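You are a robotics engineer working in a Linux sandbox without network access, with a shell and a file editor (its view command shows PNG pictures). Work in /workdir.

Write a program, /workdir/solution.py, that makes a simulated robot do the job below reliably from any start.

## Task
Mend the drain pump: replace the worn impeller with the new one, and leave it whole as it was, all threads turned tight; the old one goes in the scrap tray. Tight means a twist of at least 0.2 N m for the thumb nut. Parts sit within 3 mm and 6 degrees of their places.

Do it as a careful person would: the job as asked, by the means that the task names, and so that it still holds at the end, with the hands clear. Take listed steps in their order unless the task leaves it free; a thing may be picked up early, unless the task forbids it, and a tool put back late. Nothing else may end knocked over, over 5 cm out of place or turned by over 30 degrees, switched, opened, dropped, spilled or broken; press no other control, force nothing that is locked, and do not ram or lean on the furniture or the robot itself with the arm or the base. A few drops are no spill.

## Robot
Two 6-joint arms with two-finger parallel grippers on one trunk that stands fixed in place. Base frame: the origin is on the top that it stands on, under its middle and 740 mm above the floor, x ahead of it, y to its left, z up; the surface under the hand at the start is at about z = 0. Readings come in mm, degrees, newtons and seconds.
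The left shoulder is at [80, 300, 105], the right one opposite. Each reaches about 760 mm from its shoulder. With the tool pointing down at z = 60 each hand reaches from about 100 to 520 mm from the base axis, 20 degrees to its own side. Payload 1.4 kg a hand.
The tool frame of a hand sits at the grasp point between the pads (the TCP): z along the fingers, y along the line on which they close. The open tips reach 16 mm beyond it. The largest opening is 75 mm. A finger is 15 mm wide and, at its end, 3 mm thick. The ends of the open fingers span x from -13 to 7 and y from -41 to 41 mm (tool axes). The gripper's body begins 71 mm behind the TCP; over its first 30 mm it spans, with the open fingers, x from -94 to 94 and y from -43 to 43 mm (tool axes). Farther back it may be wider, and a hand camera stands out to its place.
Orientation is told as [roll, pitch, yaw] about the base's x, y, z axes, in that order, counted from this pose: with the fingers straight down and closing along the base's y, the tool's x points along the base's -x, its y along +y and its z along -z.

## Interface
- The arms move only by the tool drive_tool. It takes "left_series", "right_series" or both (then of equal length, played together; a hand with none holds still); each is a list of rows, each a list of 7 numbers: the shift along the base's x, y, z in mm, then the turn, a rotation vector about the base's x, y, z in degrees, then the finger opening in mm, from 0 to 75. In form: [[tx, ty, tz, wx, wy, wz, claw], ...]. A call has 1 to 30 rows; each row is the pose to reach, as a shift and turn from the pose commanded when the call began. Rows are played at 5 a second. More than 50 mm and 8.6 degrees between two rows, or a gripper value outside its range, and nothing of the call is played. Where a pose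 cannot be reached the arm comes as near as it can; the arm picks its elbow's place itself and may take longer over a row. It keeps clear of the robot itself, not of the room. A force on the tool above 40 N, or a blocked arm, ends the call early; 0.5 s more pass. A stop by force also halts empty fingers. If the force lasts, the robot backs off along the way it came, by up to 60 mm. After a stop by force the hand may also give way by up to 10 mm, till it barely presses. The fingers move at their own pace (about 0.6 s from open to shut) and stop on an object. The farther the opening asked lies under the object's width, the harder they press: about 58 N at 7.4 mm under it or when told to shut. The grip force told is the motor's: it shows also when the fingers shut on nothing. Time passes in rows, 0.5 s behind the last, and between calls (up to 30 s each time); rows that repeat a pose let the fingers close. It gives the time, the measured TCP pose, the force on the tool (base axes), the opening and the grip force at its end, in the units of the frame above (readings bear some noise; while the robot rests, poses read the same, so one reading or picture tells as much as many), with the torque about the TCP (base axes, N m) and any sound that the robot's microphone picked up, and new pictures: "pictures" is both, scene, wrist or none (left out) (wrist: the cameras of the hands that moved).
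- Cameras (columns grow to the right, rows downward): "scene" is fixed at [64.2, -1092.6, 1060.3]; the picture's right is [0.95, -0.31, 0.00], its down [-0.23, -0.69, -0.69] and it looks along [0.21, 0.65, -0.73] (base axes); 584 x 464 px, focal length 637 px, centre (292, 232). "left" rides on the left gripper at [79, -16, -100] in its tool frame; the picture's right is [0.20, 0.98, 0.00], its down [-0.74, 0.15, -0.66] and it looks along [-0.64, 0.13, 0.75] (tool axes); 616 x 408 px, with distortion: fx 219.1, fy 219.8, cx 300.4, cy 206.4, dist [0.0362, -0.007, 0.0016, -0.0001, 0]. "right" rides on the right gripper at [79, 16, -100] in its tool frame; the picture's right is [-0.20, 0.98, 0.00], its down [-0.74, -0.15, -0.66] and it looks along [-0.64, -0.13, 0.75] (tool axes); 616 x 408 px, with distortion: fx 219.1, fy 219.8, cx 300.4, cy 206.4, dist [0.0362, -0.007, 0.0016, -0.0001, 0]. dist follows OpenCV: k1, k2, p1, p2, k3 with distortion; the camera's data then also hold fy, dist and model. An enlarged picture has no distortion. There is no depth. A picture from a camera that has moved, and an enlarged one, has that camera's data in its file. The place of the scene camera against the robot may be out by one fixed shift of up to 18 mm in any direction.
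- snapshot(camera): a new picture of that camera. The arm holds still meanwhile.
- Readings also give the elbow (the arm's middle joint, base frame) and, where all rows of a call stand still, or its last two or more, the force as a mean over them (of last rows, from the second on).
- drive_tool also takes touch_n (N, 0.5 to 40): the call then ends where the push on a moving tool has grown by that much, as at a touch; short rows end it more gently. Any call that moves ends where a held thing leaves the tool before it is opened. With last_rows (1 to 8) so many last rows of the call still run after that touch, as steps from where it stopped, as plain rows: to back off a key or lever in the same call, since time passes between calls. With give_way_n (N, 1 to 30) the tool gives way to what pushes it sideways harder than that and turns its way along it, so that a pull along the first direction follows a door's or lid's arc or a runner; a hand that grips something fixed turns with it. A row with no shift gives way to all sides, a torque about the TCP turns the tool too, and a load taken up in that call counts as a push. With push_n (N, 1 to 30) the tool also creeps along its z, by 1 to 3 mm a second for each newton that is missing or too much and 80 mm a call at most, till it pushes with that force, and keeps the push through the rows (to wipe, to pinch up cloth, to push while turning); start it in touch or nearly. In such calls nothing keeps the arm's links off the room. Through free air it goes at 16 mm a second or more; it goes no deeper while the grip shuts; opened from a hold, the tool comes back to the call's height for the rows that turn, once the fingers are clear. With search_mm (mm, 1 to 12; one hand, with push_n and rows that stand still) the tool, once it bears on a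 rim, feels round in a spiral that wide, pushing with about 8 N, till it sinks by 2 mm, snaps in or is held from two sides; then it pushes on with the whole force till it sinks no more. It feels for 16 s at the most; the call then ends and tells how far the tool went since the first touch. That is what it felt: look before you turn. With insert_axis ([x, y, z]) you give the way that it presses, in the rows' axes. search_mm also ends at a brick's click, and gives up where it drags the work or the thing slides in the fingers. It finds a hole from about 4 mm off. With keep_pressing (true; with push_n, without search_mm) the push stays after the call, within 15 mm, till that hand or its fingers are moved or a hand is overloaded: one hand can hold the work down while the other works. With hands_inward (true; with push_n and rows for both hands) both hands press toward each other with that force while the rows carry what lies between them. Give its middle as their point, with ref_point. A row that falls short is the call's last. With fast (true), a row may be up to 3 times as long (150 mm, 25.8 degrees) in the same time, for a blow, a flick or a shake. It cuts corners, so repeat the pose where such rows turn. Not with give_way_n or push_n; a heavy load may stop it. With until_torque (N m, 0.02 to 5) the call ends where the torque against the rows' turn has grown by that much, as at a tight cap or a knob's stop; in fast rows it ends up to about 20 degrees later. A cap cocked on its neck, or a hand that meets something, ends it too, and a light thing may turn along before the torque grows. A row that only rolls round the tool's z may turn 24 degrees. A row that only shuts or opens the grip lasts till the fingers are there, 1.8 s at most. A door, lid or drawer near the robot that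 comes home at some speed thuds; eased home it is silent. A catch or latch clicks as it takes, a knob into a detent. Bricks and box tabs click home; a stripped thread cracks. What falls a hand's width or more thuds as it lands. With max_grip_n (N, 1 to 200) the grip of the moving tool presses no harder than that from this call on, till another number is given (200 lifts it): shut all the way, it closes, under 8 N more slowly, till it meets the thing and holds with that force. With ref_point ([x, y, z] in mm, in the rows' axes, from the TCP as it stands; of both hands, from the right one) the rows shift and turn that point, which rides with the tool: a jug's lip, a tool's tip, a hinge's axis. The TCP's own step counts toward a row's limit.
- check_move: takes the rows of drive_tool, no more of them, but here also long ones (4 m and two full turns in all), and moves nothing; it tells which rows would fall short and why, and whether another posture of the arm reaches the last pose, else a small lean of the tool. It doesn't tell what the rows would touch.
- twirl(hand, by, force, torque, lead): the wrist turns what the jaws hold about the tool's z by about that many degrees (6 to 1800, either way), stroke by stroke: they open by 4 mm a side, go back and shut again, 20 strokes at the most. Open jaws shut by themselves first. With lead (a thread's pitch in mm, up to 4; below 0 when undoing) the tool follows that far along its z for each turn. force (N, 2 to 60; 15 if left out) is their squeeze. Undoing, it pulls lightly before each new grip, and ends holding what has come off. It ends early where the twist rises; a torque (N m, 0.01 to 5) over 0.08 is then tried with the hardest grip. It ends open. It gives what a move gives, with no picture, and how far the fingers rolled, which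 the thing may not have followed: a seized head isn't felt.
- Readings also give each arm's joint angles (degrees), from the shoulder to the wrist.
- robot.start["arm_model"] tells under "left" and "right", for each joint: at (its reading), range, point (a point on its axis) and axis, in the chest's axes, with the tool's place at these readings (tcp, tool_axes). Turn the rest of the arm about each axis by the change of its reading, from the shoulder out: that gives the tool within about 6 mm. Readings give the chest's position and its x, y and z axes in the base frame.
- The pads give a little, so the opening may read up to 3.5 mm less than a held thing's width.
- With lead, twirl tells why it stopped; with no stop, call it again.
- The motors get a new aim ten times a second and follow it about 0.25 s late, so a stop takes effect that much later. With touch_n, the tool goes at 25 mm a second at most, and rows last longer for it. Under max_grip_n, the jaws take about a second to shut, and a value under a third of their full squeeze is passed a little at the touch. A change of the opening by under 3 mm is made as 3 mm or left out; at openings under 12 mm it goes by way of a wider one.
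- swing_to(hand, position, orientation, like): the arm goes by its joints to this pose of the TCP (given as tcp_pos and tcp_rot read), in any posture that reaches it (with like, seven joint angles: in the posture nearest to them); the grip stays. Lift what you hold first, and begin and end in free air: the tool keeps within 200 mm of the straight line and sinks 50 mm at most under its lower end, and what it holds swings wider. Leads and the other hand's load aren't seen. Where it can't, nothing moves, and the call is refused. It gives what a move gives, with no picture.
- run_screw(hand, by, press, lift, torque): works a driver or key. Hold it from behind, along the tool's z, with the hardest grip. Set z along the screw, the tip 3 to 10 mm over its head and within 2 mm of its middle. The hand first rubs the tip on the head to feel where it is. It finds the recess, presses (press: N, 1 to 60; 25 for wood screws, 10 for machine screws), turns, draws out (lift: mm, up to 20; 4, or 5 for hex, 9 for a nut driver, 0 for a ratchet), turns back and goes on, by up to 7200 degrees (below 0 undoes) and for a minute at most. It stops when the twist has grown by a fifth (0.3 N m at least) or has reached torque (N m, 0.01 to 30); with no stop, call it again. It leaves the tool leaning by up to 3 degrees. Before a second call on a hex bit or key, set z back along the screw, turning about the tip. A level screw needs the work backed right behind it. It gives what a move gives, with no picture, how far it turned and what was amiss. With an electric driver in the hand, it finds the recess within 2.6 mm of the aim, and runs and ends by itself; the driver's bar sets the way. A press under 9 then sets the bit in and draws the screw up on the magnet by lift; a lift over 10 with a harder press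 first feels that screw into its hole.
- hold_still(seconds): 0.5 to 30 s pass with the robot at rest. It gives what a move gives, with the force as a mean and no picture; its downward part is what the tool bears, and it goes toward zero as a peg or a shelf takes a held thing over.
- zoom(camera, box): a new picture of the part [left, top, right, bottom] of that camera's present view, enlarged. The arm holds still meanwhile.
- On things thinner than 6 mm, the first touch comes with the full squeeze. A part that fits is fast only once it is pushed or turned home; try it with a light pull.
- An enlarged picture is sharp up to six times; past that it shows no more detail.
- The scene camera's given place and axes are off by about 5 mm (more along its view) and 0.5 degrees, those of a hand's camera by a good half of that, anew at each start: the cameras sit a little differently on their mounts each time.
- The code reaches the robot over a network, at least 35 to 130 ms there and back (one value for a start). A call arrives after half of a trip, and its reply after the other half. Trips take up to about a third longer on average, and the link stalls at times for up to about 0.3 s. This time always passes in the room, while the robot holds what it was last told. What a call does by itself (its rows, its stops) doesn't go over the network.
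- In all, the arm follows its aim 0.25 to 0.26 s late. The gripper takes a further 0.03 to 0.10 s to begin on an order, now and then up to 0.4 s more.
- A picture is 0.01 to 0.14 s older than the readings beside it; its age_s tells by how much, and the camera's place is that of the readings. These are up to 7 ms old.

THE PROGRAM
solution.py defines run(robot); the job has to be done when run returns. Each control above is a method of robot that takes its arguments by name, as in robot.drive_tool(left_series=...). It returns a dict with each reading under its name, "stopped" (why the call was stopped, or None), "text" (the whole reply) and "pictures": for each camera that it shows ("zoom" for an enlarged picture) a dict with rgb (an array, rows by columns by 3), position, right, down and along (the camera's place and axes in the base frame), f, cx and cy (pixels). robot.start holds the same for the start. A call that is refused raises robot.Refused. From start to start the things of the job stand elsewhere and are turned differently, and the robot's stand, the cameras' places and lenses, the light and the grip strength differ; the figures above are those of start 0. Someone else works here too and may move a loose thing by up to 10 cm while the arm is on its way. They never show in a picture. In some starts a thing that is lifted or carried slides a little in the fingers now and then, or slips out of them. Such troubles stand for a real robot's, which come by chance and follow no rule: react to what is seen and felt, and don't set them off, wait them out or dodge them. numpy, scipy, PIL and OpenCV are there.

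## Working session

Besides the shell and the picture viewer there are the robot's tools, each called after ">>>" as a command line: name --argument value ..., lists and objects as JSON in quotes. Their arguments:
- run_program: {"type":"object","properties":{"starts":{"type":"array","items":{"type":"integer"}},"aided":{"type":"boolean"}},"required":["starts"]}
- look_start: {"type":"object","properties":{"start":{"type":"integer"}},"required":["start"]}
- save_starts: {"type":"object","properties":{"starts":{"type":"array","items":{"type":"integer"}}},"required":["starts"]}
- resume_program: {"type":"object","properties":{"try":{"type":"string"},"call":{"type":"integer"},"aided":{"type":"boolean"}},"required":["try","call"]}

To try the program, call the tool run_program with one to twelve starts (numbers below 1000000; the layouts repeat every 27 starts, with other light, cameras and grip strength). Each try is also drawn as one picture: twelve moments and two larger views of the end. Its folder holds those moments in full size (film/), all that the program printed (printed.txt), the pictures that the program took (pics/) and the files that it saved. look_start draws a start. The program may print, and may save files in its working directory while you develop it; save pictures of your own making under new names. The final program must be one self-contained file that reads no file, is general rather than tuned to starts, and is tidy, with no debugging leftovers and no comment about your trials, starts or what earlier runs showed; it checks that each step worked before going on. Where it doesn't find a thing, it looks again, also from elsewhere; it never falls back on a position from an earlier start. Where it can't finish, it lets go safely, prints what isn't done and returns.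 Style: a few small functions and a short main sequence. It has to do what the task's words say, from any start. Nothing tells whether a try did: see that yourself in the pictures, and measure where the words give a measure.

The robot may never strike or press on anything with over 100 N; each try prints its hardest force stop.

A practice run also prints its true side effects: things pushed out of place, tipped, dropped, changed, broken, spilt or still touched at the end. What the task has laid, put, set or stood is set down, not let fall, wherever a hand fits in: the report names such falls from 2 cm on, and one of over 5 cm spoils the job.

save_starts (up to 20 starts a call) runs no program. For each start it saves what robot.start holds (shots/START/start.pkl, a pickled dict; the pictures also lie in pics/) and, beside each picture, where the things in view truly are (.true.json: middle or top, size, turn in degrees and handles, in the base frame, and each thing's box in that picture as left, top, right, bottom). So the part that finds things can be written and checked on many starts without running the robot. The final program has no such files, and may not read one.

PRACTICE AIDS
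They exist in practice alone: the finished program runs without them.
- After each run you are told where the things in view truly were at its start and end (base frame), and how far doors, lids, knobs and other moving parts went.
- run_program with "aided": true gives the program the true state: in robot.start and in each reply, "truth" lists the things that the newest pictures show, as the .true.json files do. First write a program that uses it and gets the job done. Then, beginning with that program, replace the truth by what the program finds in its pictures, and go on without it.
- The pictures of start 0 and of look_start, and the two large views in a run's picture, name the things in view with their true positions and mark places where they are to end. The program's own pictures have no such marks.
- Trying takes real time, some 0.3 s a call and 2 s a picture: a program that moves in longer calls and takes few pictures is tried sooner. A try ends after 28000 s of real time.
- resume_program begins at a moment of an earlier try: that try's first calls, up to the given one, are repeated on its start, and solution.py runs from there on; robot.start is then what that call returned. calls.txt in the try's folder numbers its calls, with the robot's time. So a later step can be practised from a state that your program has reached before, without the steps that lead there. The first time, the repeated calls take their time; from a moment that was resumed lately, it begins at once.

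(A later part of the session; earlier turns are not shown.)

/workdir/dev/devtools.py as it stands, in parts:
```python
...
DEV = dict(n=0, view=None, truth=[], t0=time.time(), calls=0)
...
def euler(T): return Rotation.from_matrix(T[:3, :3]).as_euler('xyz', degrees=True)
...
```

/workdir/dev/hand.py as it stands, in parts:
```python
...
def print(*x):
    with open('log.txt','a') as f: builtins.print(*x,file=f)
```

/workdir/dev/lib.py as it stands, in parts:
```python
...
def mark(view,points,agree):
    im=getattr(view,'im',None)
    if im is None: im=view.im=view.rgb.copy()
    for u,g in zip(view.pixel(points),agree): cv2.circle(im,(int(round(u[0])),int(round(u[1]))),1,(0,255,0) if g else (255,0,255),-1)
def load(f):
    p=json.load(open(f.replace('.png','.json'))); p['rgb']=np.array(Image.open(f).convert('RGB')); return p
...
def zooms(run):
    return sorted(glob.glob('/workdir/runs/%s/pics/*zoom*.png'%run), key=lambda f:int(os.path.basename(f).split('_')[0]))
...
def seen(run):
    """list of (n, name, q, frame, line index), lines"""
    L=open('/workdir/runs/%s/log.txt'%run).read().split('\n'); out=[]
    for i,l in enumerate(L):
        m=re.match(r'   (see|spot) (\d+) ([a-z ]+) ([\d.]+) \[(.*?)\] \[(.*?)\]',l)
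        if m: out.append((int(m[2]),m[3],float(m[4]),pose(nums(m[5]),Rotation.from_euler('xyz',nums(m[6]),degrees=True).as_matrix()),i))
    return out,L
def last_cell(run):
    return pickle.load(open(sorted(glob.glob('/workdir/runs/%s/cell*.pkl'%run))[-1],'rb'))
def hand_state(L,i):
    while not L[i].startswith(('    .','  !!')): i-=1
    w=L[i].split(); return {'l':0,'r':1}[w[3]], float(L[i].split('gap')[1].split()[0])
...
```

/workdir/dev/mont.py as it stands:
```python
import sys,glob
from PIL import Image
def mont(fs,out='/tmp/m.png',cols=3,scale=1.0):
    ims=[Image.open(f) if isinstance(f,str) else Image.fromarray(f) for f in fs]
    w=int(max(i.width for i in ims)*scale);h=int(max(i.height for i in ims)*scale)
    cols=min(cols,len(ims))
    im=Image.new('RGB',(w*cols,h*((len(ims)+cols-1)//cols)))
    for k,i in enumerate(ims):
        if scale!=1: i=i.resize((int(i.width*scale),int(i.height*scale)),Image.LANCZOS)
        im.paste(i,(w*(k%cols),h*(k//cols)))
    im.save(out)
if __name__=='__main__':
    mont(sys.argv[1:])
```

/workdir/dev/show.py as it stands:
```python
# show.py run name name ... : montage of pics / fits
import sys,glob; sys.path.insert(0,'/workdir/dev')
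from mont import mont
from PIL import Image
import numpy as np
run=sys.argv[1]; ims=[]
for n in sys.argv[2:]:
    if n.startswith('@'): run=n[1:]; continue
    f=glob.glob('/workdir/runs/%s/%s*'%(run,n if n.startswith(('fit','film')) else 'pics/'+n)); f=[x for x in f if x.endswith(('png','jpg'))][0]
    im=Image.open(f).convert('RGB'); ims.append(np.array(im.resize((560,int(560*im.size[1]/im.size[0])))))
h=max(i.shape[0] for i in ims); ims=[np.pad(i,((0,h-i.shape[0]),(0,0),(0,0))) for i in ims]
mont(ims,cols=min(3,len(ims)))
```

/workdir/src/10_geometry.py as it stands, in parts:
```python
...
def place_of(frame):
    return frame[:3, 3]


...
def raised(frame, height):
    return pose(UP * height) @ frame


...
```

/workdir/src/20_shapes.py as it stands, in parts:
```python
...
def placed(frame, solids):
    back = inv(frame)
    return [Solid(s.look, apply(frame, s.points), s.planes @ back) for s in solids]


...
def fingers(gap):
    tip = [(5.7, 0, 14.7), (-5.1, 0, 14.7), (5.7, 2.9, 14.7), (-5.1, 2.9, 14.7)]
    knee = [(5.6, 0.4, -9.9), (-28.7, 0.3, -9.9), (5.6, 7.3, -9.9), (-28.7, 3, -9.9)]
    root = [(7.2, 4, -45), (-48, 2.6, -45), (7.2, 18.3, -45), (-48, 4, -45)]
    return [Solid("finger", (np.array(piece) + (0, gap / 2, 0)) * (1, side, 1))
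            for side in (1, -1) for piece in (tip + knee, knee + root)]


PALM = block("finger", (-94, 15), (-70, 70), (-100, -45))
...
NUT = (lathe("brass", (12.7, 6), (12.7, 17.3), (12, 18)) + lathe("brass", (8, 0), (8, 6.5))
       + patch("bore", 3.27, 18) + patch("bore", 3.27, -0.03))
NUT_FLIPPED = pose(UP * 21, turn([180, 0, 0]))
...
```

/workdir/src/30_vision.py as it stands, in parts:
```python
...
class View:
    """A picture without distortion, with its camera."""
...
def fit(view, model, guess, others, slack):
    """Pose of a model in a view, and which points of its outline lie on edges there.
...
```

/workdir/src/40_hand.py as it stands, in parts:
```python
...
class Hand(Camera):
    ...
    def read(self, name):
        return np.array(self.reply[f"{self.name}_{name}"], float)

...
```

```bash
cd /workdir; for d in runs/042_*; do echo "== $d"; grep -E '^(STEP|TROUBLE|  !!| tumble)' $d/log.txt | awk '/^STEP/{s=$0;next}{print s" -> "$0}' | cut -c1-200 | head -12; done; grep -E 'spot|candidate|calib' runs/042_start169/log.txt | head -44 | cut -c1-140
```

```text
== runs/042_start144
STEP mount cover call 336 961 ->   !! 348 591.6 r 20 [ 277.9 -366.2  150.8] lag [  66.4 -299.1  -32.5] F [-0.5  0.5 -0.1] T [ 0 -3  1] gap 28.0 0.1  stopped in row 4 (right hand): the held thing left 
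STEP mount cover call 336 961 -> TROUBLE the right arm stopped (stopped in row 4 (right hand): the held thing left the tool; the commanded pose is now the measured one)
STEP mount thumb nut call 397 1049 -> TROUBLE the thumb nut is not where it should be
STEP mount thumb nut call 674 1786 -> TROUBLE the thumb nut is not where it should be
== runs/042_start147
STEP mount thumb nut call 542 1365 -> TROUBLE the thumb nut is not where it should be
== runs/042_start166
STEP mount thumb nut call 521 1299 -> TROUBLE the thumb nut is not where it should be
== runs/042_start167
== runs/042_start168
STEP mount thumb nut call 397 1012 ->   !! 408 613.1 r 26 [ 301.7 -256.5  135.5] lag [-208.3   70.   -20.1] F [ 0.6 -0.1  0.3] T [ 1  3 -1] gap 20.4 0.0  stopped in row 4 (right hand): the held thing 
STEP mount thumb nut call 397 1012 -> TROUBLE the right arm stopped (stopped in row 4 (right hand): the held thing left the tool; the commanded pose is now the measured one)
STEP mount thumb nut call 414 1033 ->  tumble 134.91 right 179.88 108.0 [ 22.4 -21.5 152.1  13.5  85.9   5.6] [182.9 -93.2  16.9]
STEP mount thumb nut call 414 1033 ->  tumble 36.52 right 93.62 21.62 [ 43.2 -16.8 146.8  28.2 119.4 -50.8] [251.4  18.    1.3]
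== runs/042_start169
 -> TROUBLE the new impeller is not to be found
 -> TROUBLE the new impeller is not to be found
 -> TROUBLE the new impeller is not to be found
 -> TROUBLE the new impeller is not to be found
 -> TROUBLE the new impeller is not to be found
 -> TROUBLE the new impeller is not to be found
 -> TROUBLE the new impeller is not to be found
 -> TROUBLE the new impeller is not to be found
 -> TROUBLE the new impeller is not to be found
 -> TROUBLE the new impeller is not to be found
== runs/042_start170
== runs/042_start171
== runs/042_start172
STEP park thumb nut call 182 555 ->   !! 225 410.8 l 5 [354.2 126.2 148. ] lag [ 1.1 -0.1  0.6] F [ 0.6 -0.3  0.1] T [1 3 3] gap 23.0 0.1  stopped in row 5 (left hand): the held thing left the tool; t
STEP park thumb nut call 182 555 -> TROUBLE the left arm stopped (stopped in row 5 (left hand): the held thing left the tool; the commanded pose is now the measured one)
STEP park thumb nut call 229 712 ->   !! 246 441.0 l 12 [367.6 143.3 123.1] lag [13.9 17.6 -1.3] F [-0.9  0.9 -0.5] T [ 5 -6 -9] gap 23.5 0.0 True stopped in row 10 (left hand): the held thing left th
STEP park thumb nut call 229 712 -> TROUBLE the left arm stopped (stopped in row 10 (left hand): the held thing left the tool; the commanded pose is now the measured one)
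STEP park cover call 285 818 -> TROUBLE the cover is not where it should be
STEP park cover call 285 818 -> TROUBLE the cover is not to be found
STEP park cover call 285 818 -> TROUBLE the pump is not to be found
STEP park cover call 285 818 -> TROUBLE the pump is not to be found
STEP park cover call 285 818 -> TROUBLE the pump is not to be found
STEP park cover call 285 818 -> TROUBLE the pump is not to be found
STEP park cover call 285 818 -> TROUBLE the pump is not to be found
STEP park cover call 285 818 -> TROUBLE the pump is not to be found
== runs/042_start173
STEP mount thumb nut call 631 1518 ->   !! 643 909.8 r 16 [ 272.3 -399.4  176.8] lag [-87.4 -71.2  20.4] F [-1.2 -0.2 -0.1] T [ 1 -4 -1] gap 19.1 0.1  heard: thud | stopped in row 6 (right hand): the 
STEP mount thumb nut call 631 1518 -> TROUBLE the right arm stopped (stopped in row 6 (right hand): the held thing left the tool; the commanded pose is now the measured one)
STEP mount thumb nut call 650 1544 -> TROUBLE the thumb nut is the other way round
STEP mount thumb nut call 655 1549 ->  tumble 160.62 right 179.35 108.32 [ -6.5 -23.8 151.7  39.8  55.9  68.8] [ 354.1 -507.2   17. ]
STEP mount thumb nut call 655 1549 ->   !! 666 932.3 r 29 [ 241.4 -381.6  105.4] lag [-111.6  129.9   33. ] F [-1.3  0.7 -0.4] T [-4 -5 -3] gap 20.2 0.0  stopped in row 6 (right hand): the held thing 
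STEP mount thumb nut call 655 1549 -> TROUBLE the right arm stopped (stopped in row 6 (right hand): the held thing left the tool; the commanded pose is now the measured one)
STEP mount thumb nut call 655 1549 -> TROUBLE the thumb nut is not to be found
STEP mount thumb nut call 655 1549 -> TROUBLE the thumb nut is not to be found
STEP mount thumb nut call 655 1549 -> TROUBLE the thumb nut is not to be found
STEP mount thumb nut call 655 1549 -> TROUBLE the thumb nut is not to be found
STEP mount thumb nut call 837 1739 ->  tumble 192.91 right 162.01 107.09 [-19.5  27.2 115.1  72.1  78.5 -16.3] [ 234.1 -452.1   16.7]
STEP mount thumb nut call 837 1739 ->   !! 848 1090.9 r 27 [ 190.1 -387.5   62.9] lag [-48.6  61.4  -9.8] F [ 2.  -0.5 -2.2] T [  4 -10  -1] gap 19.9 0.0  stopped in row 3 (right hand): the held thing
== runs/042_start174
== runs/042_start79
STEP park thumb nut call 104 346 -> TROUBLE the thumb nut is the other way round
STEP scrap worn impeller call 258 777 -> TROUBLE the scrap tray is not where it should be
STEP mount cover call 346 914 -> TROUBLE the cover is not where it should be
STEP mount cover call 401 1028 -> TROUBLE the cover is not where it should be
STEP mount thumb nut call 579 1398 ->  tumble 137.55 right 179.32 108.68 [-35.4 -18.5 149.   15.5 102.6 -18. ] [ 237.9 -476.8   17. ]
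STEP mount thumb nut call 579 1398 -> TROUBLE the thumb nut is the other way round
STEP mount thumb nut call 725 1783 -> TROUBLE the thumb nut is the other way round
STEP mount thumb nut call 730 1792 ->  tumble 150.24 right 178.78 108.61 [-34.9   6.2 126.8  15.  107.5 -25.7] [ 349.2 -530.5   17. ]
STEP mount thumb nut call 730 1792 -> TROUBLE the thumb nut is the other way round
calibrate left [ 1.8 -1.4 -1. ] 0.75
   candidate [495.  90.   0.] 0.47
   spot 2 new impeller 0.05 [489.8  84.4  -3. ] [-0.1  0.1 31.9] (382, -564, 12, -25, 0)
   candidate [455. 135.   0.] 0.44
   spot 3 new impeller 0.13 [462.2 139.8   5.2] [-0.1  0.3 16.8] (382, -564, 12, -25, 0)
   candidate [500. 300.   0.] 0.42
   spot 4 new impeller 0.11 [502.  278.5   2.9] [ 0.  -0.1 -0.7] (382, -564, 12, -25, 0)
calibrate left [-0.7  0.9  0. ] 0.88
   candidate [390. 245.   0.] 0.31
   spot 6 pump 0.11 [405.3 219.1   5.6] [ -0.6   0.5 -13. ] (379, -368, 51, -144, 0)
   candidate [ 270. -140.    0.] 0.7
   spot 7 scrap tray 0.88 [ 297.6 -150.7    5.2] [ -1.2  -2.3 -14.6] (285, -120, 14, -104, 0)
   candidate [470. 275.   0.] 0.54
   spot 8 new impeller 0.12 [472.5 267.5   0.4] [ 0.1  0.2 13.8] (382, -564, 12, -25, 0)
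   candidate [525. 300.   0.] 0.39
   spot 9 new impeller 0.07 [520.2 307.4  -4. ] [ 0.1 -0.1 27.8] (382, -564, 12, -25, 0)
   candidate [435. 190.   0.] 0.38
   spot 10 new impeller 0.18 [443.2 183.3   7.7] [ 0.   0.1 -1.1] (382, -564, 12, -25, 0)
calibrate right [ 2.9  0.3 -0.5] 0.77
   candidate [ 375. -545.    0.] 0.84
   spot 12 new impeller 0.4 [ 382.5 -551.4   -1. ] [ 1.9  0.9 -4.3] (382, -564, 12, -25, 0)
   candidate [ 375. -440.    0.] 0.35
   spot 13 new impeller 0.14 [ 383.  -432.6    4.5] [-0.1  0.3 16.9] (382, -564, 12, -25, 0)
   candidate [  -5. -645.    0.] 0.34
   spot 14 new impeller 0.0 [  -5. -645.    0.] [ 0.  0. 45.] (382, -564, 12, -25, 0)
calibrate right [0.6 1.5 0.1] 0.92
   candidate [ 335. -390.    0.] 0.32
   spot 16 pump 0.85 [ 344.5 -400.5  -11.1] [  -1.1   -4.6 -149.3] (379, -368, 51, -144, 0)
   candidate [ 505. -240.    0.] 0.76
   spot 17 new impeller 0.31 [ 508.5 -248.8   10.8] [-0.8 -0.2 36.4] (382, -564, 12, -25, 0)
   candidate [ 515. -330.    0.] 0.66
   spot 18 new impeller 0.2 [ 522.1 -332.3    8.8] [ 0.2  0.6 45.5] (382, -564, 12, -25, 0)
   candidate [ 350. -320.    0.] 0.54
   spot 19 new impeller 0.11 [ 355.8 -325.9    7.7] [ 0.1  0.4 18.6] (382, -564, 12, -25, 0)
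   candidate [ 545. -195.    0.] 0.78
   spot 20 new impeller 0.22 [ 554.7 -185.4    2.9] [-0.4 -0.   1. ] (382, -564, 12, -25, 0)
   candidate [ 565. -335.    0.] 0.68
   spot 21 new impeller 0.19 [ 575.  -330.     7.1] [ 0.1 -0.1 44.2] (382, -564, 12, -25, 0)
   candidate [ 580. -435.    0.] 0.66
   spot 22 new impeller 0.2 [ 590.1 -426.7    3.6] [ 0.3  0.  44. ] (382, -564, 12, -25, 0)
   candidate [ 375. -545.    0.] 0.86
   spot 23 new impeller 0.37 [ 379.7 -548.2    4.2] [ 0.5 -1.2 27.1] (382, -564, 12, -25, 0)
   candidate [ 600. -555.    0.] 0.68
   spot 24 new impeller 0.22 [ 605.  -555.8   10.1] [-0.7  0.6 13.4] (382, -564, 12, -25, 0)
```

```bash
cd /workdir && grep -nE '^(STEP|TROUBLE| strokes|  stroke|  lift| plan)' runs/042_start172/log.txt | cut -c1-170 | head -90
```

```text
33:STEP study cover call 32 80
34: plan cover 12.71 left
39:STEP park thumb nut call 35 90
40: strokes [60, 'left', 10, -47, 53]
54:  stroke -0.31 [-0.7 -1.8  1.5] 0.08 [(302, 135, 51, 21, 0)] (282, 187, 99, 21, 0) 111
58:  stroke -0.32 [-0.7 -0.1 -2.5] 0.05 [(302, 135, 51, 21, 0)] (282, 187, 99, 21, 0) 115
62:  stroke -0.29 [-0.2 -0.4  0.3] 0.07 [(302, 135, 51, 21, 0)] (282, 187, 99, 21, 0) 118
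68:  stroke -0.1 [ 1.  -0.6  0.4] 0.06 [(302, 135, 51, 21, 0)] (282, 187, 99, 120, 0) 133
72:  stroke 0.18 [1.3 0.6 0.1] 0.06 [(302, 135, 51, 21, 0)] (282, 187, 100, -141, 0) 142
76:  stroke 0.46 [ 0.6 -0.1  0.8] 0.05 [(302, 135, 51, 21, 0)] (282, 187, 100, -42, 0) 150
80:  stroke 0.79 [ 0.7  0.1 -0.3] 0.01 [(302, 135, 51, 21, 0)] (282, 187, 100, 58, 0) 160
84:  stroke 0.97 [-0.3 -0.6  0.2] 0.07 [(302, 135, 51, 21, 0)] (282, 187, 100, 157, 0) 169
88:  stroke 1.24 [0.  0.7 1.3] 0.09 [(302, 135, 51, 21, 0)] (282, 187, 101, -103, 0) 177
92:  stroke 1.57 [-0.5  0.4 -0.4] 0.07 [(302, 135, 51, 21, 0)] (282, 187, 101, -4, 0) 186
96:  stroke 1.77 [-0.1 -0.9  0. ] 0.05 [(302, 135, 51, 21, 0)] (282, 187, 101, 94, 0) 195
100:  stroke 2.13 [ 0.4 -0.4  0.3] 0.08 [(302, 135, 51, 21, 0)] (282, 187, 101, -167, 0) 203
104:  stroke 2.3 [-0.6  0.8  0.1] 0.04 [(302, 135, 51, 21, 0)] (282, 187, 102, -67, 0) 211
108:  stroke 2.64 [-0.3  0.5  0.1] 0.08 [(302, 135, 51, 21, 0)] (282, 187, 102, 32, 0) 218
112:  stroke 2.9 [0.9 0.1 0.3] 0.01 [(302, 135, 51, 21, 0)] (282, 187, 102, 131, 0) 226
116:  stroke 3.13 [-0.7 -0.5  1. ] 0.08 [(302, 135, 51, 21, 0)] (282, 187, 103, -130, 0) 234
120:  stroke 3.51 [-0.6 -0.6  0.5] 0.08 [(302, 135, 51, 21, 0)] (282, 187, 103, -30, 0) 242
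124:  stroke 3.78 [-0.3  0.9  0.2] 0.05 [(302, 135, 51, 21, 0)] (282, 187, 103, 68, 0) 249
128:  stroke 3.88 [0.2 0.6 0.4] 0.03 [(302, 135, 51, 21, 0)] (281, 187, 103, 168, 0) 257
132:  stroke 4.33 [ 1.5 -0.4 -0.7] 0.04 [(302, 135, 51, 21, 0)] (281, 187, 104, -92, 0) 265
136:  stroke 4.6 [-0.3 -0.   0.4] 0.07 [(302, 135, 51, 21, 0)] (281, 187, 104, 6, 0) 273
140:  lift 1.0
145:  stroke 4.92 [-0.8 -1.2  0. ] 0.02 [(302, 136, 51, 21, 0)] (282, 188, 104, 107, 0) 290
149:  lift 0.6
154:  stroke 5.02 [0.8 1.  0.1] 0.06 [(302, 136, 51, 21, 0)] (282, 188, 104, -153, 0) 308
158:  lift 0.8
163:  stroke 5.43 [0.3 0.2 0.7] 0.07 [(302, 136, 51, 21, 0)] (282, 188, 105, -52, 0) 326
167:  lift 6.5
187:STEP park thumb nut call 123 361
188: strokes [33, 'left', 10, -165, 35]
202:  stroke 0.3 [-2.1  1.5  0.5] 0.02 [(302, 136, 51, 21, 0)] (267, 92, 99, 21, 0) 375
206:  stroke 0.39 [ 0.9  0.2 -0.1] 0.04 [(302, 136, 51, 21, 0)] (267, 92, 99, 21, 0) 377
212:  stroke 0.95 [-0.7 -0.3 -0.1] 0.08 [(302, 136, 51, 21, 0)] (266, 92, 100, -140, 0) 395
216:  stroke 1.42 [-1.1 -0.8 -0.1] 0.07 [(301, 136, 51, 21, 0)] (266, 93, 100, 60, 0) 409
220:  stroke 2.03 [-0.8  2.8 -0. ] 0.05 [(301, 136, 51, 21, 0)] (266, 93, 101, -103, 0) 421
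224:  stroke 2.56 [-0.5  0.4  0.2] 0.04 [(301, 136, 51, 20, 0)] (265, 93, 101, 98, 0) 434
228:  stroke 3.13 [-2.4  1.1  0.5] 0.08 [(301, 136, 51, 20, 0)] (265, 93, 102, -62, 0) 445
232:  stroke 3.66 [-0.5 -0.3  0.6] 0.04 [(300, 137, 51, 20, 0)] (264, 94, 102, 135, 0) 456
236:  stroke 4.27 [ 0.9 -0.3 -0.1] 0.07 [(300, 137, 51, 20, 0)] (264, 94, 103, -23, 0) 467
240:  stroke 4.84 [ 0.  -0.1  0.9] 0.04 [(300, 137, 51, 20, 0)] (264, 94, 103, 176, 0) 477
244:  lift 0.4
249:  stroke 5.34 [ 0.4  1.5 -0.2] 0.07 [(299, 137, 51, 19, 0)] (263, 94, 104, 13, 0) 497
253:  lift 0.2
258:  stroke 5.97 [-0.2  0.4  0.7] 0.06 [(299, 137, 51, 19, 0)] (263, 95, 105, -146, 0) 517
262:  lift 6.1
281:STEP park thumb nut call 182 555
282: strokes [32, 'left', 10, -149, 51]
296:  stroke -0.38 [-4.7  0.9 -0.9] 0.07 [(299, 137, 51, 19, 0)] (354, 127, 99, 19, 0) 569
300:  stroke -0.36 [ 1.9 -1.1  3. ] 0.06 [(299, 137, 51, 19, 0)] (354, 127, 99, 19, 0) 573
304:  stroke -0.38 [-0.2  1.4 -1.3] 0.06 [(299, 137, 51, 19, 0)] (354, 127, 99, 19, 0) 577
308:  stroke -0.36 [-0.2  0.7  1.2] 0.03 [(299, 137, 51, 19, 0)] (354, 127, 99, 19, 0) 580
314:  stroke 0.09 [ 0.7 -0.6 -1. ] 0.06 [(299, 137, 51, 19, 0)] (354, 127, 99, -155, 0) 598
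318:  stroke 0.67 [0.1 0.4 0.2] 0.04 [(299, 137, 51, 19, 0)] (354, 127, 100, 45, 0) 610
322:  stroke 1.32 [ 0.5 -0.1 -0.2] 0.06 [(299, 138, 51, 19, 0)] (354, 127, 101, -118, 0) 622
326:  stroke 1.84 [ 1.7 -0.2  0.9] 0.07 [(299, 138, 51, 20, 0)] (354, 128, 101, 83, 0) 634
330:  stroke 2.5 [-0.4  1.1  1.4] 0.07 [(299, 138, 51, 20, 0)] (354, 128, 102, -78, 0) 643
334:  stroke 3.01 [0.7 0.9 0.3] 0.09 [(299, 138, 51, 20, 0)] (354, 128, 102, 119, 0) 653
338:  stroke 3.67 [0.2 0.6 0.8] 0.03 [(299, 138, 51, 20, 0)] (354, 129, 103, -40, 0) 663
342:  stroke 4.26 [-1.3 -0.   0. ] 0.05 [(299, 139, 51, 20, 0)] (354, 129, 103, 160, 0) 672
346:  stroke 4.79 [0.1 0.5 1. ] 0.04 [(299, 139, 51, 20, 0)] (354, 129, 104, -3, 0) 682
350:  lift 0.4
355:  stroke 5.4 [ 0.3  1.5 -0. ] 0.07 [(300, 140, 51, 21, 0)] (355, 131, 104, -162, 0) 697
359:  lift 9.0
361:TROUBLE the left arm stopped (stopped in row 5 (left hand): the held thing left the tool; the commanded pose is now the measured one)
367:STEP park thumb nut call 229 712
368: strokes [32, 'left', 10, -149, 51]
382:  stroke 6.02 [-1.   0.8  1.1] 0.06 [(300, 140, 51, 21, 0)] (355, 131, 105, 36, 0) 726
386:  stroke 5.97 [-0.4  1.2  2.3] 0.05 [(300, 140, 51, 21, 0)] (355, 131, 105, 36, 0) 729
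390:  stroke 6.04 [-1.6  0.4 -1. ] 0.06 [(300, 140, 51, 21, 0)] (355, 131, 105, 36, 0) 731
394:  stroke 5.97 [ 1.  -1.5  0.1] 0.04 [(300, 140, 51, 21, 0)] (355, 131, 105, 36, 0) 733
399:TROUBLE the left arm stopped (stopped in row 10 (left hand): the held thing left the tool; the commanded pose is now the measured one)
403:STEP park thumb nut call 249 749
404: strokes [36, 'left', 10, -149, 21]
422:  stroke 6.09 [-3.7  1.7 -0.2] 0.04 [(296, 144, 51, 26, 0)] (352, 140, 105, 42, 0) 764
426:  stroke 6.09 [ 1.1 -0.1  4. ] 0.04 [(296, 144, 51, 26, 0)] (352, 140, 105, 42, 0) 767
430:  stroke 6.1 [-0.1  0.3 -2.4] 0.06 [(296, 144, 51, 26, 0)] (352, 140, 105, 42, 0) 769
434:  stroke 6.14 [ 1.2 -0.1  0.8] 0.06 [(296, 144, 51, 26, 0)] (352, 140, 105, 42, 0) 772
440:  lift 3.4
458:STEP park cover call 285 818
459: plan cover 6.05 left
466:TROUBLE the cover is not where it should be
538:TROUBLE the cover is not to be found
600:TROUBLE the pump is not to be found
666:TROUBLE the pump is not to be found
732:TROUBLE the pump is not to be found
798:TROUBLE the pump is not to be found
```

```bash
cd /workdir && sed -n '355,361p;394,402p;434,490p' runs/042_start172/log.txt | cut -c1-230; python3 dev/show.py 042_start169 fit012 fit023 $(grep -E 'spot.*new impeller' runs/042_start169/log.txt | awk '{x=$0; sub(/.*impeller [0-9.]+ \[/,"",x); split(x,a,/[ \]]+/); if (a[1]=="") {a[1]=a[2];a[2]=a[3]}; if (a[1]>340&&a[1]<420&&a[2]<-520) print $2,$5}' | sed -n 3,6p | awk '{printf "fit%03d ",$1}')
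```

```text
  stroke 5.4 [ 0.3  1.5 -0. ] 0.07 [(300, 140, 51, 21, 0)] (355, 131, 104, -162, 0) 697
    . 222 404.9 l 2 [358.1 129.1 118.6] lag [ 1.4 -3.2 -1.4] F [ 3.  -3.2  2.5] T [26 11 -2] gap 25.1 21.7  
    . 223 407.9 l 12 [353.4 126.7 119.9] lag [ 0.3  0.4 -2.6] F [-3.   1.2 -2.8] T [ 0 -8  0] gap 25.1 21.3 True 
    . 224 408.9 l 2 [354.2 126.2 128.9] lag [ 1.1 -0.1 -1.5] F [-2.7  1.6 -2.5] T [ 1  0 -9] gap 25.1 21.9  
  lift 9.0
  !! 225 410.8 l 5 [354.2 126.2 148. ] lag [ 1.1 -0.1  0.6] F [ 0.6 -0.3  0.1] T [1 3 3] gap 23.0 0.1  stopped in row 5 (left hand): the held thing left the tool; the commanded pose is now the measured one
TROUBLE the left arm stopped (stopped in row 5 (left hand): the held thing left the tool; the commanded pose is now the measured one)
  stroke 5.97 [ 1.  -1.5  0.1] 0.04 [(300, 140, 51, 21, 0)] (355, 131, 105, 36, 0) 733
    . 243 435.7 l 1 [358.3 129.2 120.5] lag [ 1.8 -3.8 -1.2] F [1.9 0.4 1.1] T [-6  2 -7] gap 24.8 21.8  
    . 244 436.7 l 1 [356.6 129.6 120.6] lag [ 0.1 -3.4 -1.1] F [-1.6  1.4 -1.1] T [-3 -3 -2] gap 37.8 0.0  
    . 245 438.1 l 2 [358.1 128.7 120.6] lag [ 0.9 -3.  -1.3] F [-1.5  2.5  0.6] T [-8 -7 -5] gap 24.8 22.3  
  !! 246 441.0 l 12 [367.6 143.3 123.1] lag [13.9 17.6 -1.3] F [-0.9  0.9 -0.5] T [ 5 -6 -9] gap 23.5 0.0 True stopped in row 10 (left hand): the held thing left the tool; the commanded pose is now the measured one
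TROUBLE the left arm stopped (stopped in row 10 (left hand): the held thing left the tool; the commanded pose is now the measured one)
    . 247 441.8 l 1 [366.2 144.  123.2] lag [-1.4  0.7  0.1] F [-3.1  2.1 -1.8] T [-2 -1 -3] gap 45.5 0.1  
    . 248 442.6 l 1 [366.9 144.  167.1] lag [-0.7  0.7 -1. ] F [-5.3  4.  -4.4] T [-2 -7 -6] gap 45.5 0.1  
    . 249 443.4 l 0 [366.9 144.5 167.1] lag [-0.7  1.2 -1. ] F [-2.3  1.6 -2.1] T [ 1 -2  2] gap 45.5 0.1 sync 
  stroke 6.14 [ 1.2 -0.1  0.8] 0.06 [(296, 144, 51, 26, 0)] (352, 140, 105, 42, 0) 772
    . 265 464.9 l 1 [355.5 138.8 119. ] lag [ 1.6 -3.9 -1.7] F [ 1.5 -0.8 -0.1] T [ 8  1 -7] gap 24.8 22.6  
    . 266 465.9 l 1 [354.2 139.6 119. ] lag [ 0.3 -3.1 -1.7] F [-1.2  0.3 -0.5] T [ 0 -3 -2] gap 37.8 0.0  
    . 267 467.3 l 2 [355.4 140.2 119.3] lag [ 0.6 -2.5 -1.9] F [-3.   1.   0.6] T [  0 -13   1] gap 24.8 22.2  
    . 268 470.1 l 11 [344.8 145.9 119.1] lag [-5.3  8.6 -4.6] F [-3.3  2.1 -0.9] T [ -7 -13 -13] gap 25.0 24.5 True 
    . 269 471.1 l 2 [346.  144.8 122.5] lag [-4.1  7.5 -9. ] F [-2.7  3.  -4.2] T [ 4 -5 -6] gap 24.9 24.0  
  lift 3.4
    . 270 472.6 l 5 [352.2 140.7 144.3] lag [ 2.1  3.4 -4.2] F [-1.5  1.7 -2.4] T [ 2 -6 -1] gap 24.9 23.7  
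    . 271 473.6 l 1 [352.1 140.4 146.5] lag [ 2.   3.1 -2. ] F [-3.   1.4 -3. ] T [ 3 -7 -2] gap 24.6 55.0  
 travel left level 170 [295.7 -12.6  62.4] [-53.9  24.8  85.5  69.7  79.  104.2]
    . 272 480.4 l 30 [309.8  35.2 177.6] lag [ 10.8  46.1 106.8] F [-1.8  2.6 -2.5] T [ 2 -1  7] gap 24.6 54.8  
    . 273 483.0 l 10 [297.8 -10.9  68.5] lag [-1.2 -0.  -2.3] F [-0.2 -0.5  1.3] T [10  4  1] gap 24.6 54.8  
  covered 0 57 57
   see 84 thumb nut 0.82 [294.2  -9.7  48.2] [  1.5  -0.6 152. ] (295, -4, 52, -139, 1)
    . 276 485.2 l 7 [297.9  -0.5  33.8] lag [-0.3  1.  -2.6] F [-1.4  0.3  0.4] T [-2  4  5] gap 24.6 55.5  
    . 277 486.0 l 1 [298.8  -0.4  31.3] lag [ 0.6  1.1 -2.1] F [-1.9  0.9  0.2] T [ 4 -1  1] gap 24.5 55.1  
    . 278 486.8 l 1 [299.5  -1.4  31.1] lag [1.3 0.1 0.7] F [ 0.6 -0.6  0.5] T [5 2 2] gap 24.5 55.3  
    . 279 487.6 l 1 [299.6  -1.6  28.6] lag [ 1.4 -0.1  1.2] F [-0.5 -0.4  1.7] T [5 1 4] gap 24.5 54.6  
    . 280 488.4 l 1 [298.8  -1.1  25.8] lag [0.6 0.4 1.4] F [ 0.7 -0.9  3.8] T [-1  2  0] gap 24.5 55.3  
    . 281 489.2 l 1 [298.9  -1.1  25.6] lag [0.7 0.4 4.2] F [ 0.4 -1.8  3.8] T [ 3 11 -4] gap 24.5 55.5  
    . 282 489.9 l 1 [298.4   0.3  27.9] lag [0.2 1.8 1.7] F [-1.   2.  -3.1] T [-5 -3  2] gap 24.5 54.8  
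    . 283 490.9 l 1 [298.   -0.6  28. ] lag [-0.2  0.9  1.8] F [-1.5  1.6 -1.4] T [-1  3  0] gap 41.5 0.0  
    . 284 492.3 l 4 [299.   -1.   54.2] lag [ 0.8  0.5 -2. ] F [-0.4  1.1 -2.9] T [-6 -4  2] gap 41.5 0.1  
   see 85 thumb nut 0.88 [296.4   1.8   6.1] [  0.5   0.4 152.4] (296, 7, 9, -139, 0)
STEP park cover call 285 818
 plan cover 6.05 left
 travel left level 150 [297.1 142.9 162.8] [-35.1  -5.   98.6  69.1  98.9 -27.8]
    . 286 499.8 l 30 [291.8 137.2 171.7] lag [-0.5 -6.3  1.1] F [ 3.1 -5.1  3.6] T [ 7  5 -5] gap 48.5 0.0  
    . 287 501.2 l 4 [292.8 142.4 171.3] lag [ 0.5 -1.1  0.7] F [ 1.6 -1.7  1.8] T [0 6 0] gap 48.5 0.0  
   see 86 pump 0.57 [298.8 132.4   3.9] [-0.4 -0.4 28.6] (294, 135, 51, 47, 0)
   see 86 cover 0.53 [298.6 132.8  73.5] [-0.4 -0.6 33.8] (297, 132, 96, 47, 0)
   see 86 cover 0.53 [298.7 132.8  73.5] [-0.4 -0.5 33.7] (297, 132, 96, 47, 0)
TROUBLE the cover is not where it should be
    . 289 504.2 l 1 [293.2 142.9 171.1] lag [ 0.9 -0.6  0.5] F [ 2.4 -1.   1.3] T [2 3 1] gap 60.5 0.0  
    . 290 505.0 l 1 [294.8 144.  216.2] lag [2.5 0.5 0.6] F [-4.4  2.  -4.6] T [-5 -5 -3] gap 60.5 0.0  
    . 291 505.8 l 0 [293.6 143.  216.5] lag [ 1.3 -0.5  0.9] F [ 1.1 -0.9  1.9] T [-3 -4 -4] gap 60.5 0.0 sync 
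   see 87 pump 0.43 [298.5 131.9   3.7] [-0.8 -0.8 45.2] (294, 135, 51, 47, 0)
   candidate [380. 130.   0.] 0.6
   spot 88 cover 0.18 [394.4 147.3   1.6] [  0.7  -0.2 104.7] (297, 132, 96, 47, 0)
   candidate [345.  75.   0.] 0.57
   spot 89 cover 0.23 [345.8  83.9  -7.7] [ -0.4   0.3 161.5] (297, 132, 96, 47, 0)
   candidate [565. 260.   0.] 0.53
   spot 90 cover 0.25 [591.8 294.3   6.3] [  0.4   0.2 114.8] (297, 132, 96, 47, 0)
 travel left level 90 [264.1 250.5 200. ] [-13.6 -15.1  97.6  82.6  90.    0. ]
    . 298 513.0 l 7 [259.2 251.5 209.1] lag [-0.8 -0.1  0.9] F [ 4.1 -2.2  3.9] T [ 2 -2  3] gap 60.5 0.0  
   candidate [345. 165.   0.] 0.58
   spot 91 cover 0.28 [361.8 151.4   5.3] [ -0.2  -0.3 106.1] (297, 132, 96, 47, 0)
   candidate [440. 140.   0.] 0.55
   spot 92 cover 0.32 [444.4 136.2  -1.9] [-0.5 -0.  88.8] (297, 132, 96, 47, 0)
   candidate [280. 180.   0.] 0.53
   spot 93 cover 0.27 [303.1 167.4 -13.4] [  0.1  -0.4 177.3] (297, 132, 96, 47, 0)
 travel left level 90 [257.3 228.2 200. ] [-20.  -15.1  97.6  82.6  90.    0. ]
    . 304 519.6 l 7 [250.4 229.3 207.6] lag [-2.9 -0.3 -0.6] F [1.3 0.4 0.5] T [-4 -2  3] gap 60.5 0.2  
   candidate [435.  85.   0.] 0.59
   spot 94 cover 0.14 [457.   56.7  10. ] [ 0.2  0.2 44.4] (297, 132, 96, 47, 0)
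   candidate [350. 160.   0.] 0.58
   spot 95 cover 0.27 [374.8 116.5   2.5] [ -0.4   0.3 164.8] (297, 132, 96, 47, 0)
```

View /tmp/m.png

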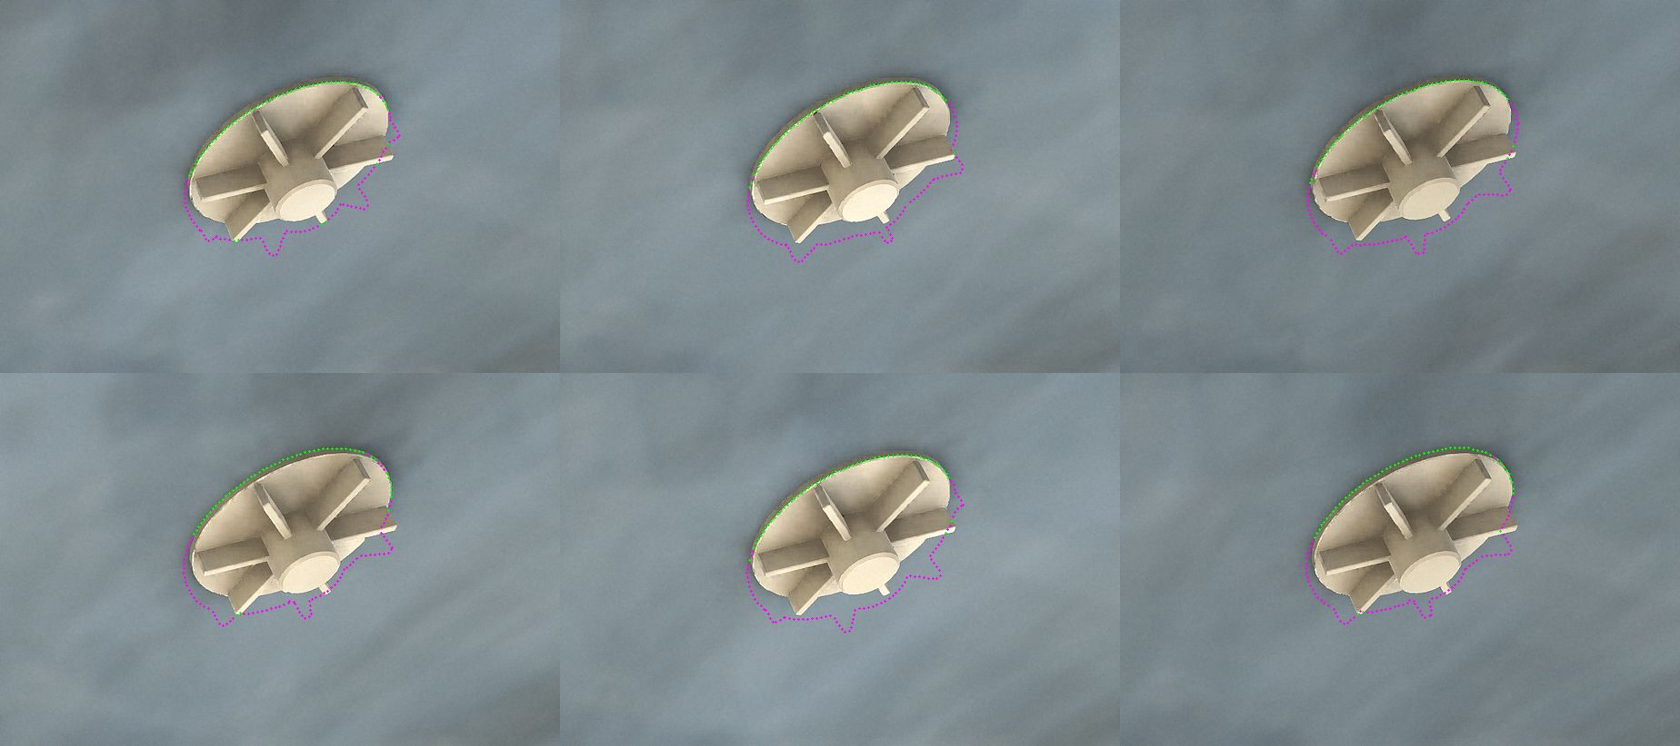

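```bash
cd /workdir && sed -n '/STEP mount thumb nut call 655/,/STEP mount thumb nut call 837/p' runs/042_start173/log.txt | grep -E 'spot|TROUB|STEP' | cut -c1-130 | awk '!/spot/ || $5>0.45' | head -40; echo; grep -B3 -A0 'other way round' runs/042_start79/log.txt | grep -E 'see|TROU' | cut -c1-150;  sed -n '/STEP mount thumb nut call 837/,$p' runs/042_start173/log.txt | grep -E 'tumble|TROUB|STEP|spot' | cut -c1-150
```

```text
STEP mount thumb nut call 655 1549
TROUBLE the right arm stopped (stopped in row 6 (right hand): the held thing left the tool; the commanded pose is now the measured
   spot 208 thumb nut 0.53 [ 188.6 -401.9   15.2] [-174.    90.   -85.8] (192, -380, 9, 48, 180)
   spot 216 thumb nut 0.58 [ 482.  -301.1   23.2] [-180.    18.2   89.6] (441, -285, 99, -148, 0)
TROUBLE the thumb nut is not to be found
   spot 221 thumb nut 0.49 [ 201.7 -398.3   -4.9] [-0.  -0.1  0.2] (192, -380, 9, 48, 180)
   spot 225 thumb nut 0.59 [ 482.1 -301.1   23. ] [180.   18.2  89.8] (441, -285, 99, -148, 0)
TROUBLE the thumb nut is not to be found
   spot 228 thumb nut 0.59 [ 201.8 -398.5   -5.3] [-0.1  0.3  4.6] (192, -380, 9, 48, 180)
   spot 234 thumb nut 0.58 [ 485.2 -307.2   21.4] [180.   18.1 -45. ] (441, -285, 99, -148, 0)
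TROUBLE the thumb nut is not to be found
   spot 239 thumb nut 0.57 [ 202.1 -395.8   16.3] [180.   18.   90.2] (192, -380, 9, 48, 180)
   spot 243 thumb nut 0.57 [ 485.5 -307.1   21.1] [178.2  18.2 -50.4] (441, -285, 99, -148, 0)
TROUBLE the thumb nut is not to be found
   spot 246 thumb nut 0.67 [ 202.1 -395.9   16.7] [180.   18.   90.4] (192, -380, 9, 48, 180)
STEP mount thumb nut call 837 1739

   see 53 thumb nut 0.66 [ 292.3 -433.9   26.7] [-179.9   -0.7  -18.6] (293, -416, 9, 144, 0)
TROUBLE the thumb nut is the other way round
   see 185 thumb nut 0.65 [ 291.2 -436.    16.5] [ -0.4  -1.5 -23.8] (293, -416, 9, 144, 0)
TROUBLE the thumb nut is the other way round
   see 230 thumb nut 0.73 [ 380.9 -481.    27.6] [-178.9    0.5  179. ] (379, -461, 9, -122, 0)
TROUBLE the thumb nut is the other way round
   see 231 thumb nut 0.64 [ 376.7 -482.2   15.3] [  2.    0.8 179. ] (379, -461, 9, -122, 0)
TROUBLE the thumb nut is the other way round
STEP mount thumb nut call 837 1739
 tumble 192.91 right 162.01 107.09 [-19.5  27.2 115.1  72.1  78.5 -16.3] [ 234.1 -452.1   16.7]
TROUBLE the right arm stopped (stopped in row 3 (right hand): the held thing left the tool; the commanded pose is now the measured one)
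   spot 251 thumb nut 0.78 [ 184.5 -381.9   15.3] [-180.    -1.4    0. ] 
STEP mount thumb nut call 854 1757
 tumble 154.35 right 178.63 107.99 [ -6.  -32.4 155.9  50.8  54.4  80.2] [ 237.  -460.3   16.9]
 tumble 60.39 right 91.77 19.77 [-58.2 -17.8 146.9  29.5 119.7 -51.7] [ 362.1 -511.3    1.1]
STEP scrap worn impeller call 1023 2136
```

```bash
cd /workdir && python3 dev/show.py 042_start79 fit053 fit185 fit230 @042_start173 fit208 fit221 fit239
```

```text
(no output)
```

View /tmp/m.png

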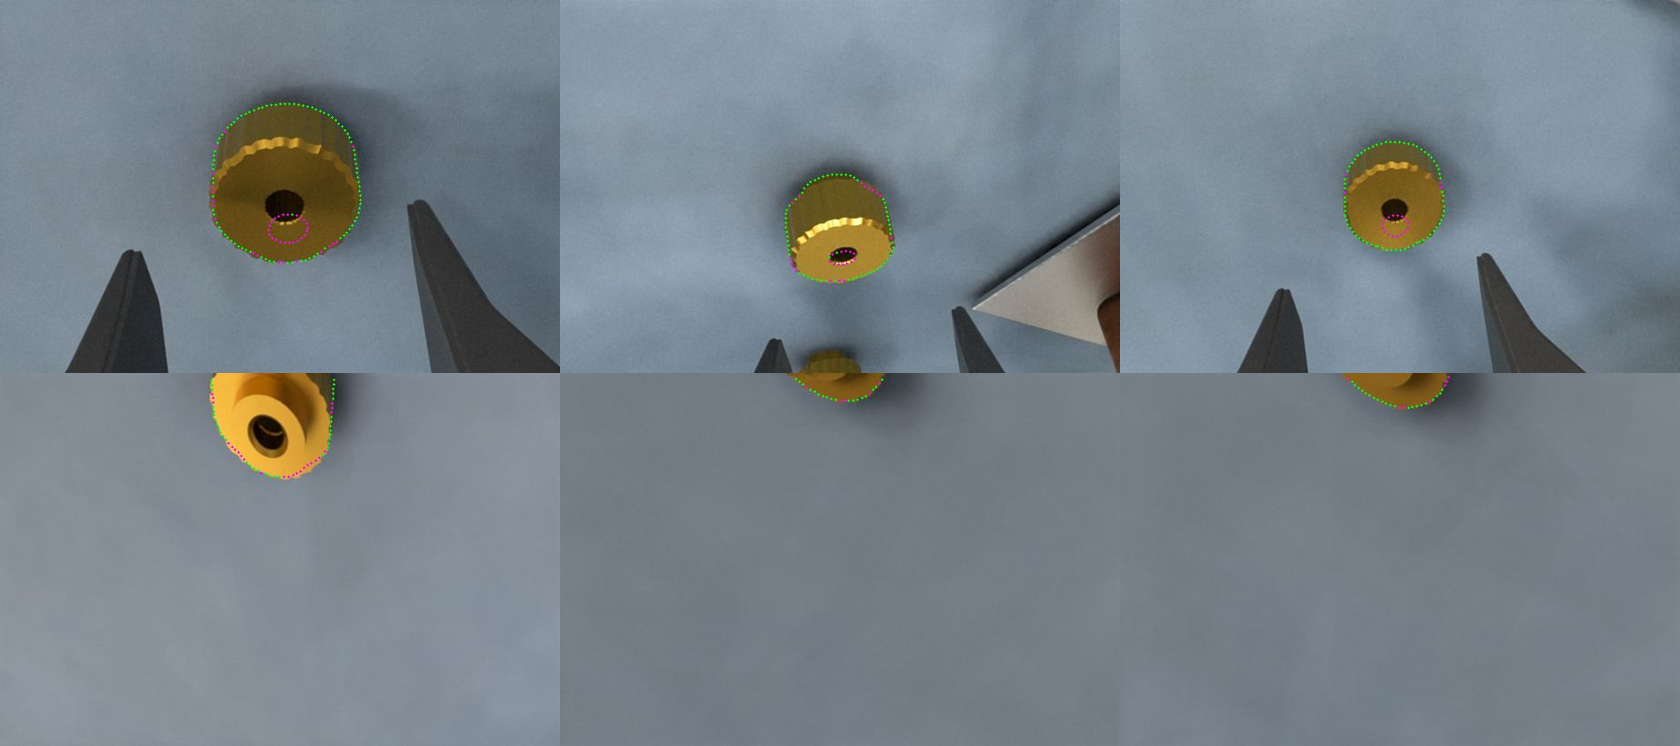

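```bash
cd /workdir && cat > /tmp/t5.py <<'E'
exec(open('/workdir/dev/lib.py').read())
run='042_start79'; S,L=seen(run); Z=zooms(run); data=last_cell(run); ims=[]
for n in (53,230):
    k=[j for j,s in enumerate(S) if s[0]==n][0]; i=S[k][4]
    h,gap=hand_state(L,i); c=data['cams'][h]
    flipped=S[k][3]; up=flipped@inv(NUT_FLIPPED)
    print(L[S[k-1][4]][:120]); print(L[i][:120])
    for g,sl in ((up,(8,8,2,4)),(up,(3,3,6,4)),(raised(up,-8),(8,8,2,4))):
        v=View(load(Z[n-1]),c['correction']); body=placed(v.camera@inv(c['mount']@c['correction']),fingers(gap)+PALM)
        f,a=fit(v,NUT,g,body,sl); mark(v,*DEV['fits'][f.tobytes()]); print(n,place_of(f),euler(f),a.sum(),len(a)); ims.append(v.im)
mont(ims,cols=3)
E
python3 /tmp/t5.py
```

```text
   see 52 thumb nut 0.92 [ 290.5 -441.8   52.7] [ -1.2  -0.4 -23.8] (293, -424, 59, 144, 7)
   see 53 thumb nut 0.66 [ 292.3 -433.9   26.7] [-179.9   -0.7  -18.6] (293, -416, 9, 144, 0)
53 [ 292.1 -432.7    5.4] [  0.1  -1.5 -18.4] 98 134
53 [ 293.2 -434.2    4.1] [ -2.1  -5.7 -18.4] 127 133
53 [ 292.5 -434.     3.2] [ -0.   -1.2 -19.1] 92 131
   see 229 thumb nut 0.9 [ 343.8 -253.4   97.5] [-4.5 -5.2 43.2] (338, -262, 99, -170, 0)
   see 230 thumb nut 0.73 [ 380.9 -481.    27.6] [-178.9    0.5  179. ] (379, -461, 9, -122, 0)
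230 [ 381.  -481.3    4.7] [  1.3   0.7 179.3] 68 89
230 [ 381.6 -481.9    4.5] [  4.1   4.2 179.2] 80 91
230 [ 381.2 -481.5    4.4] [  1.3   0.8 179. ] 70 89
```

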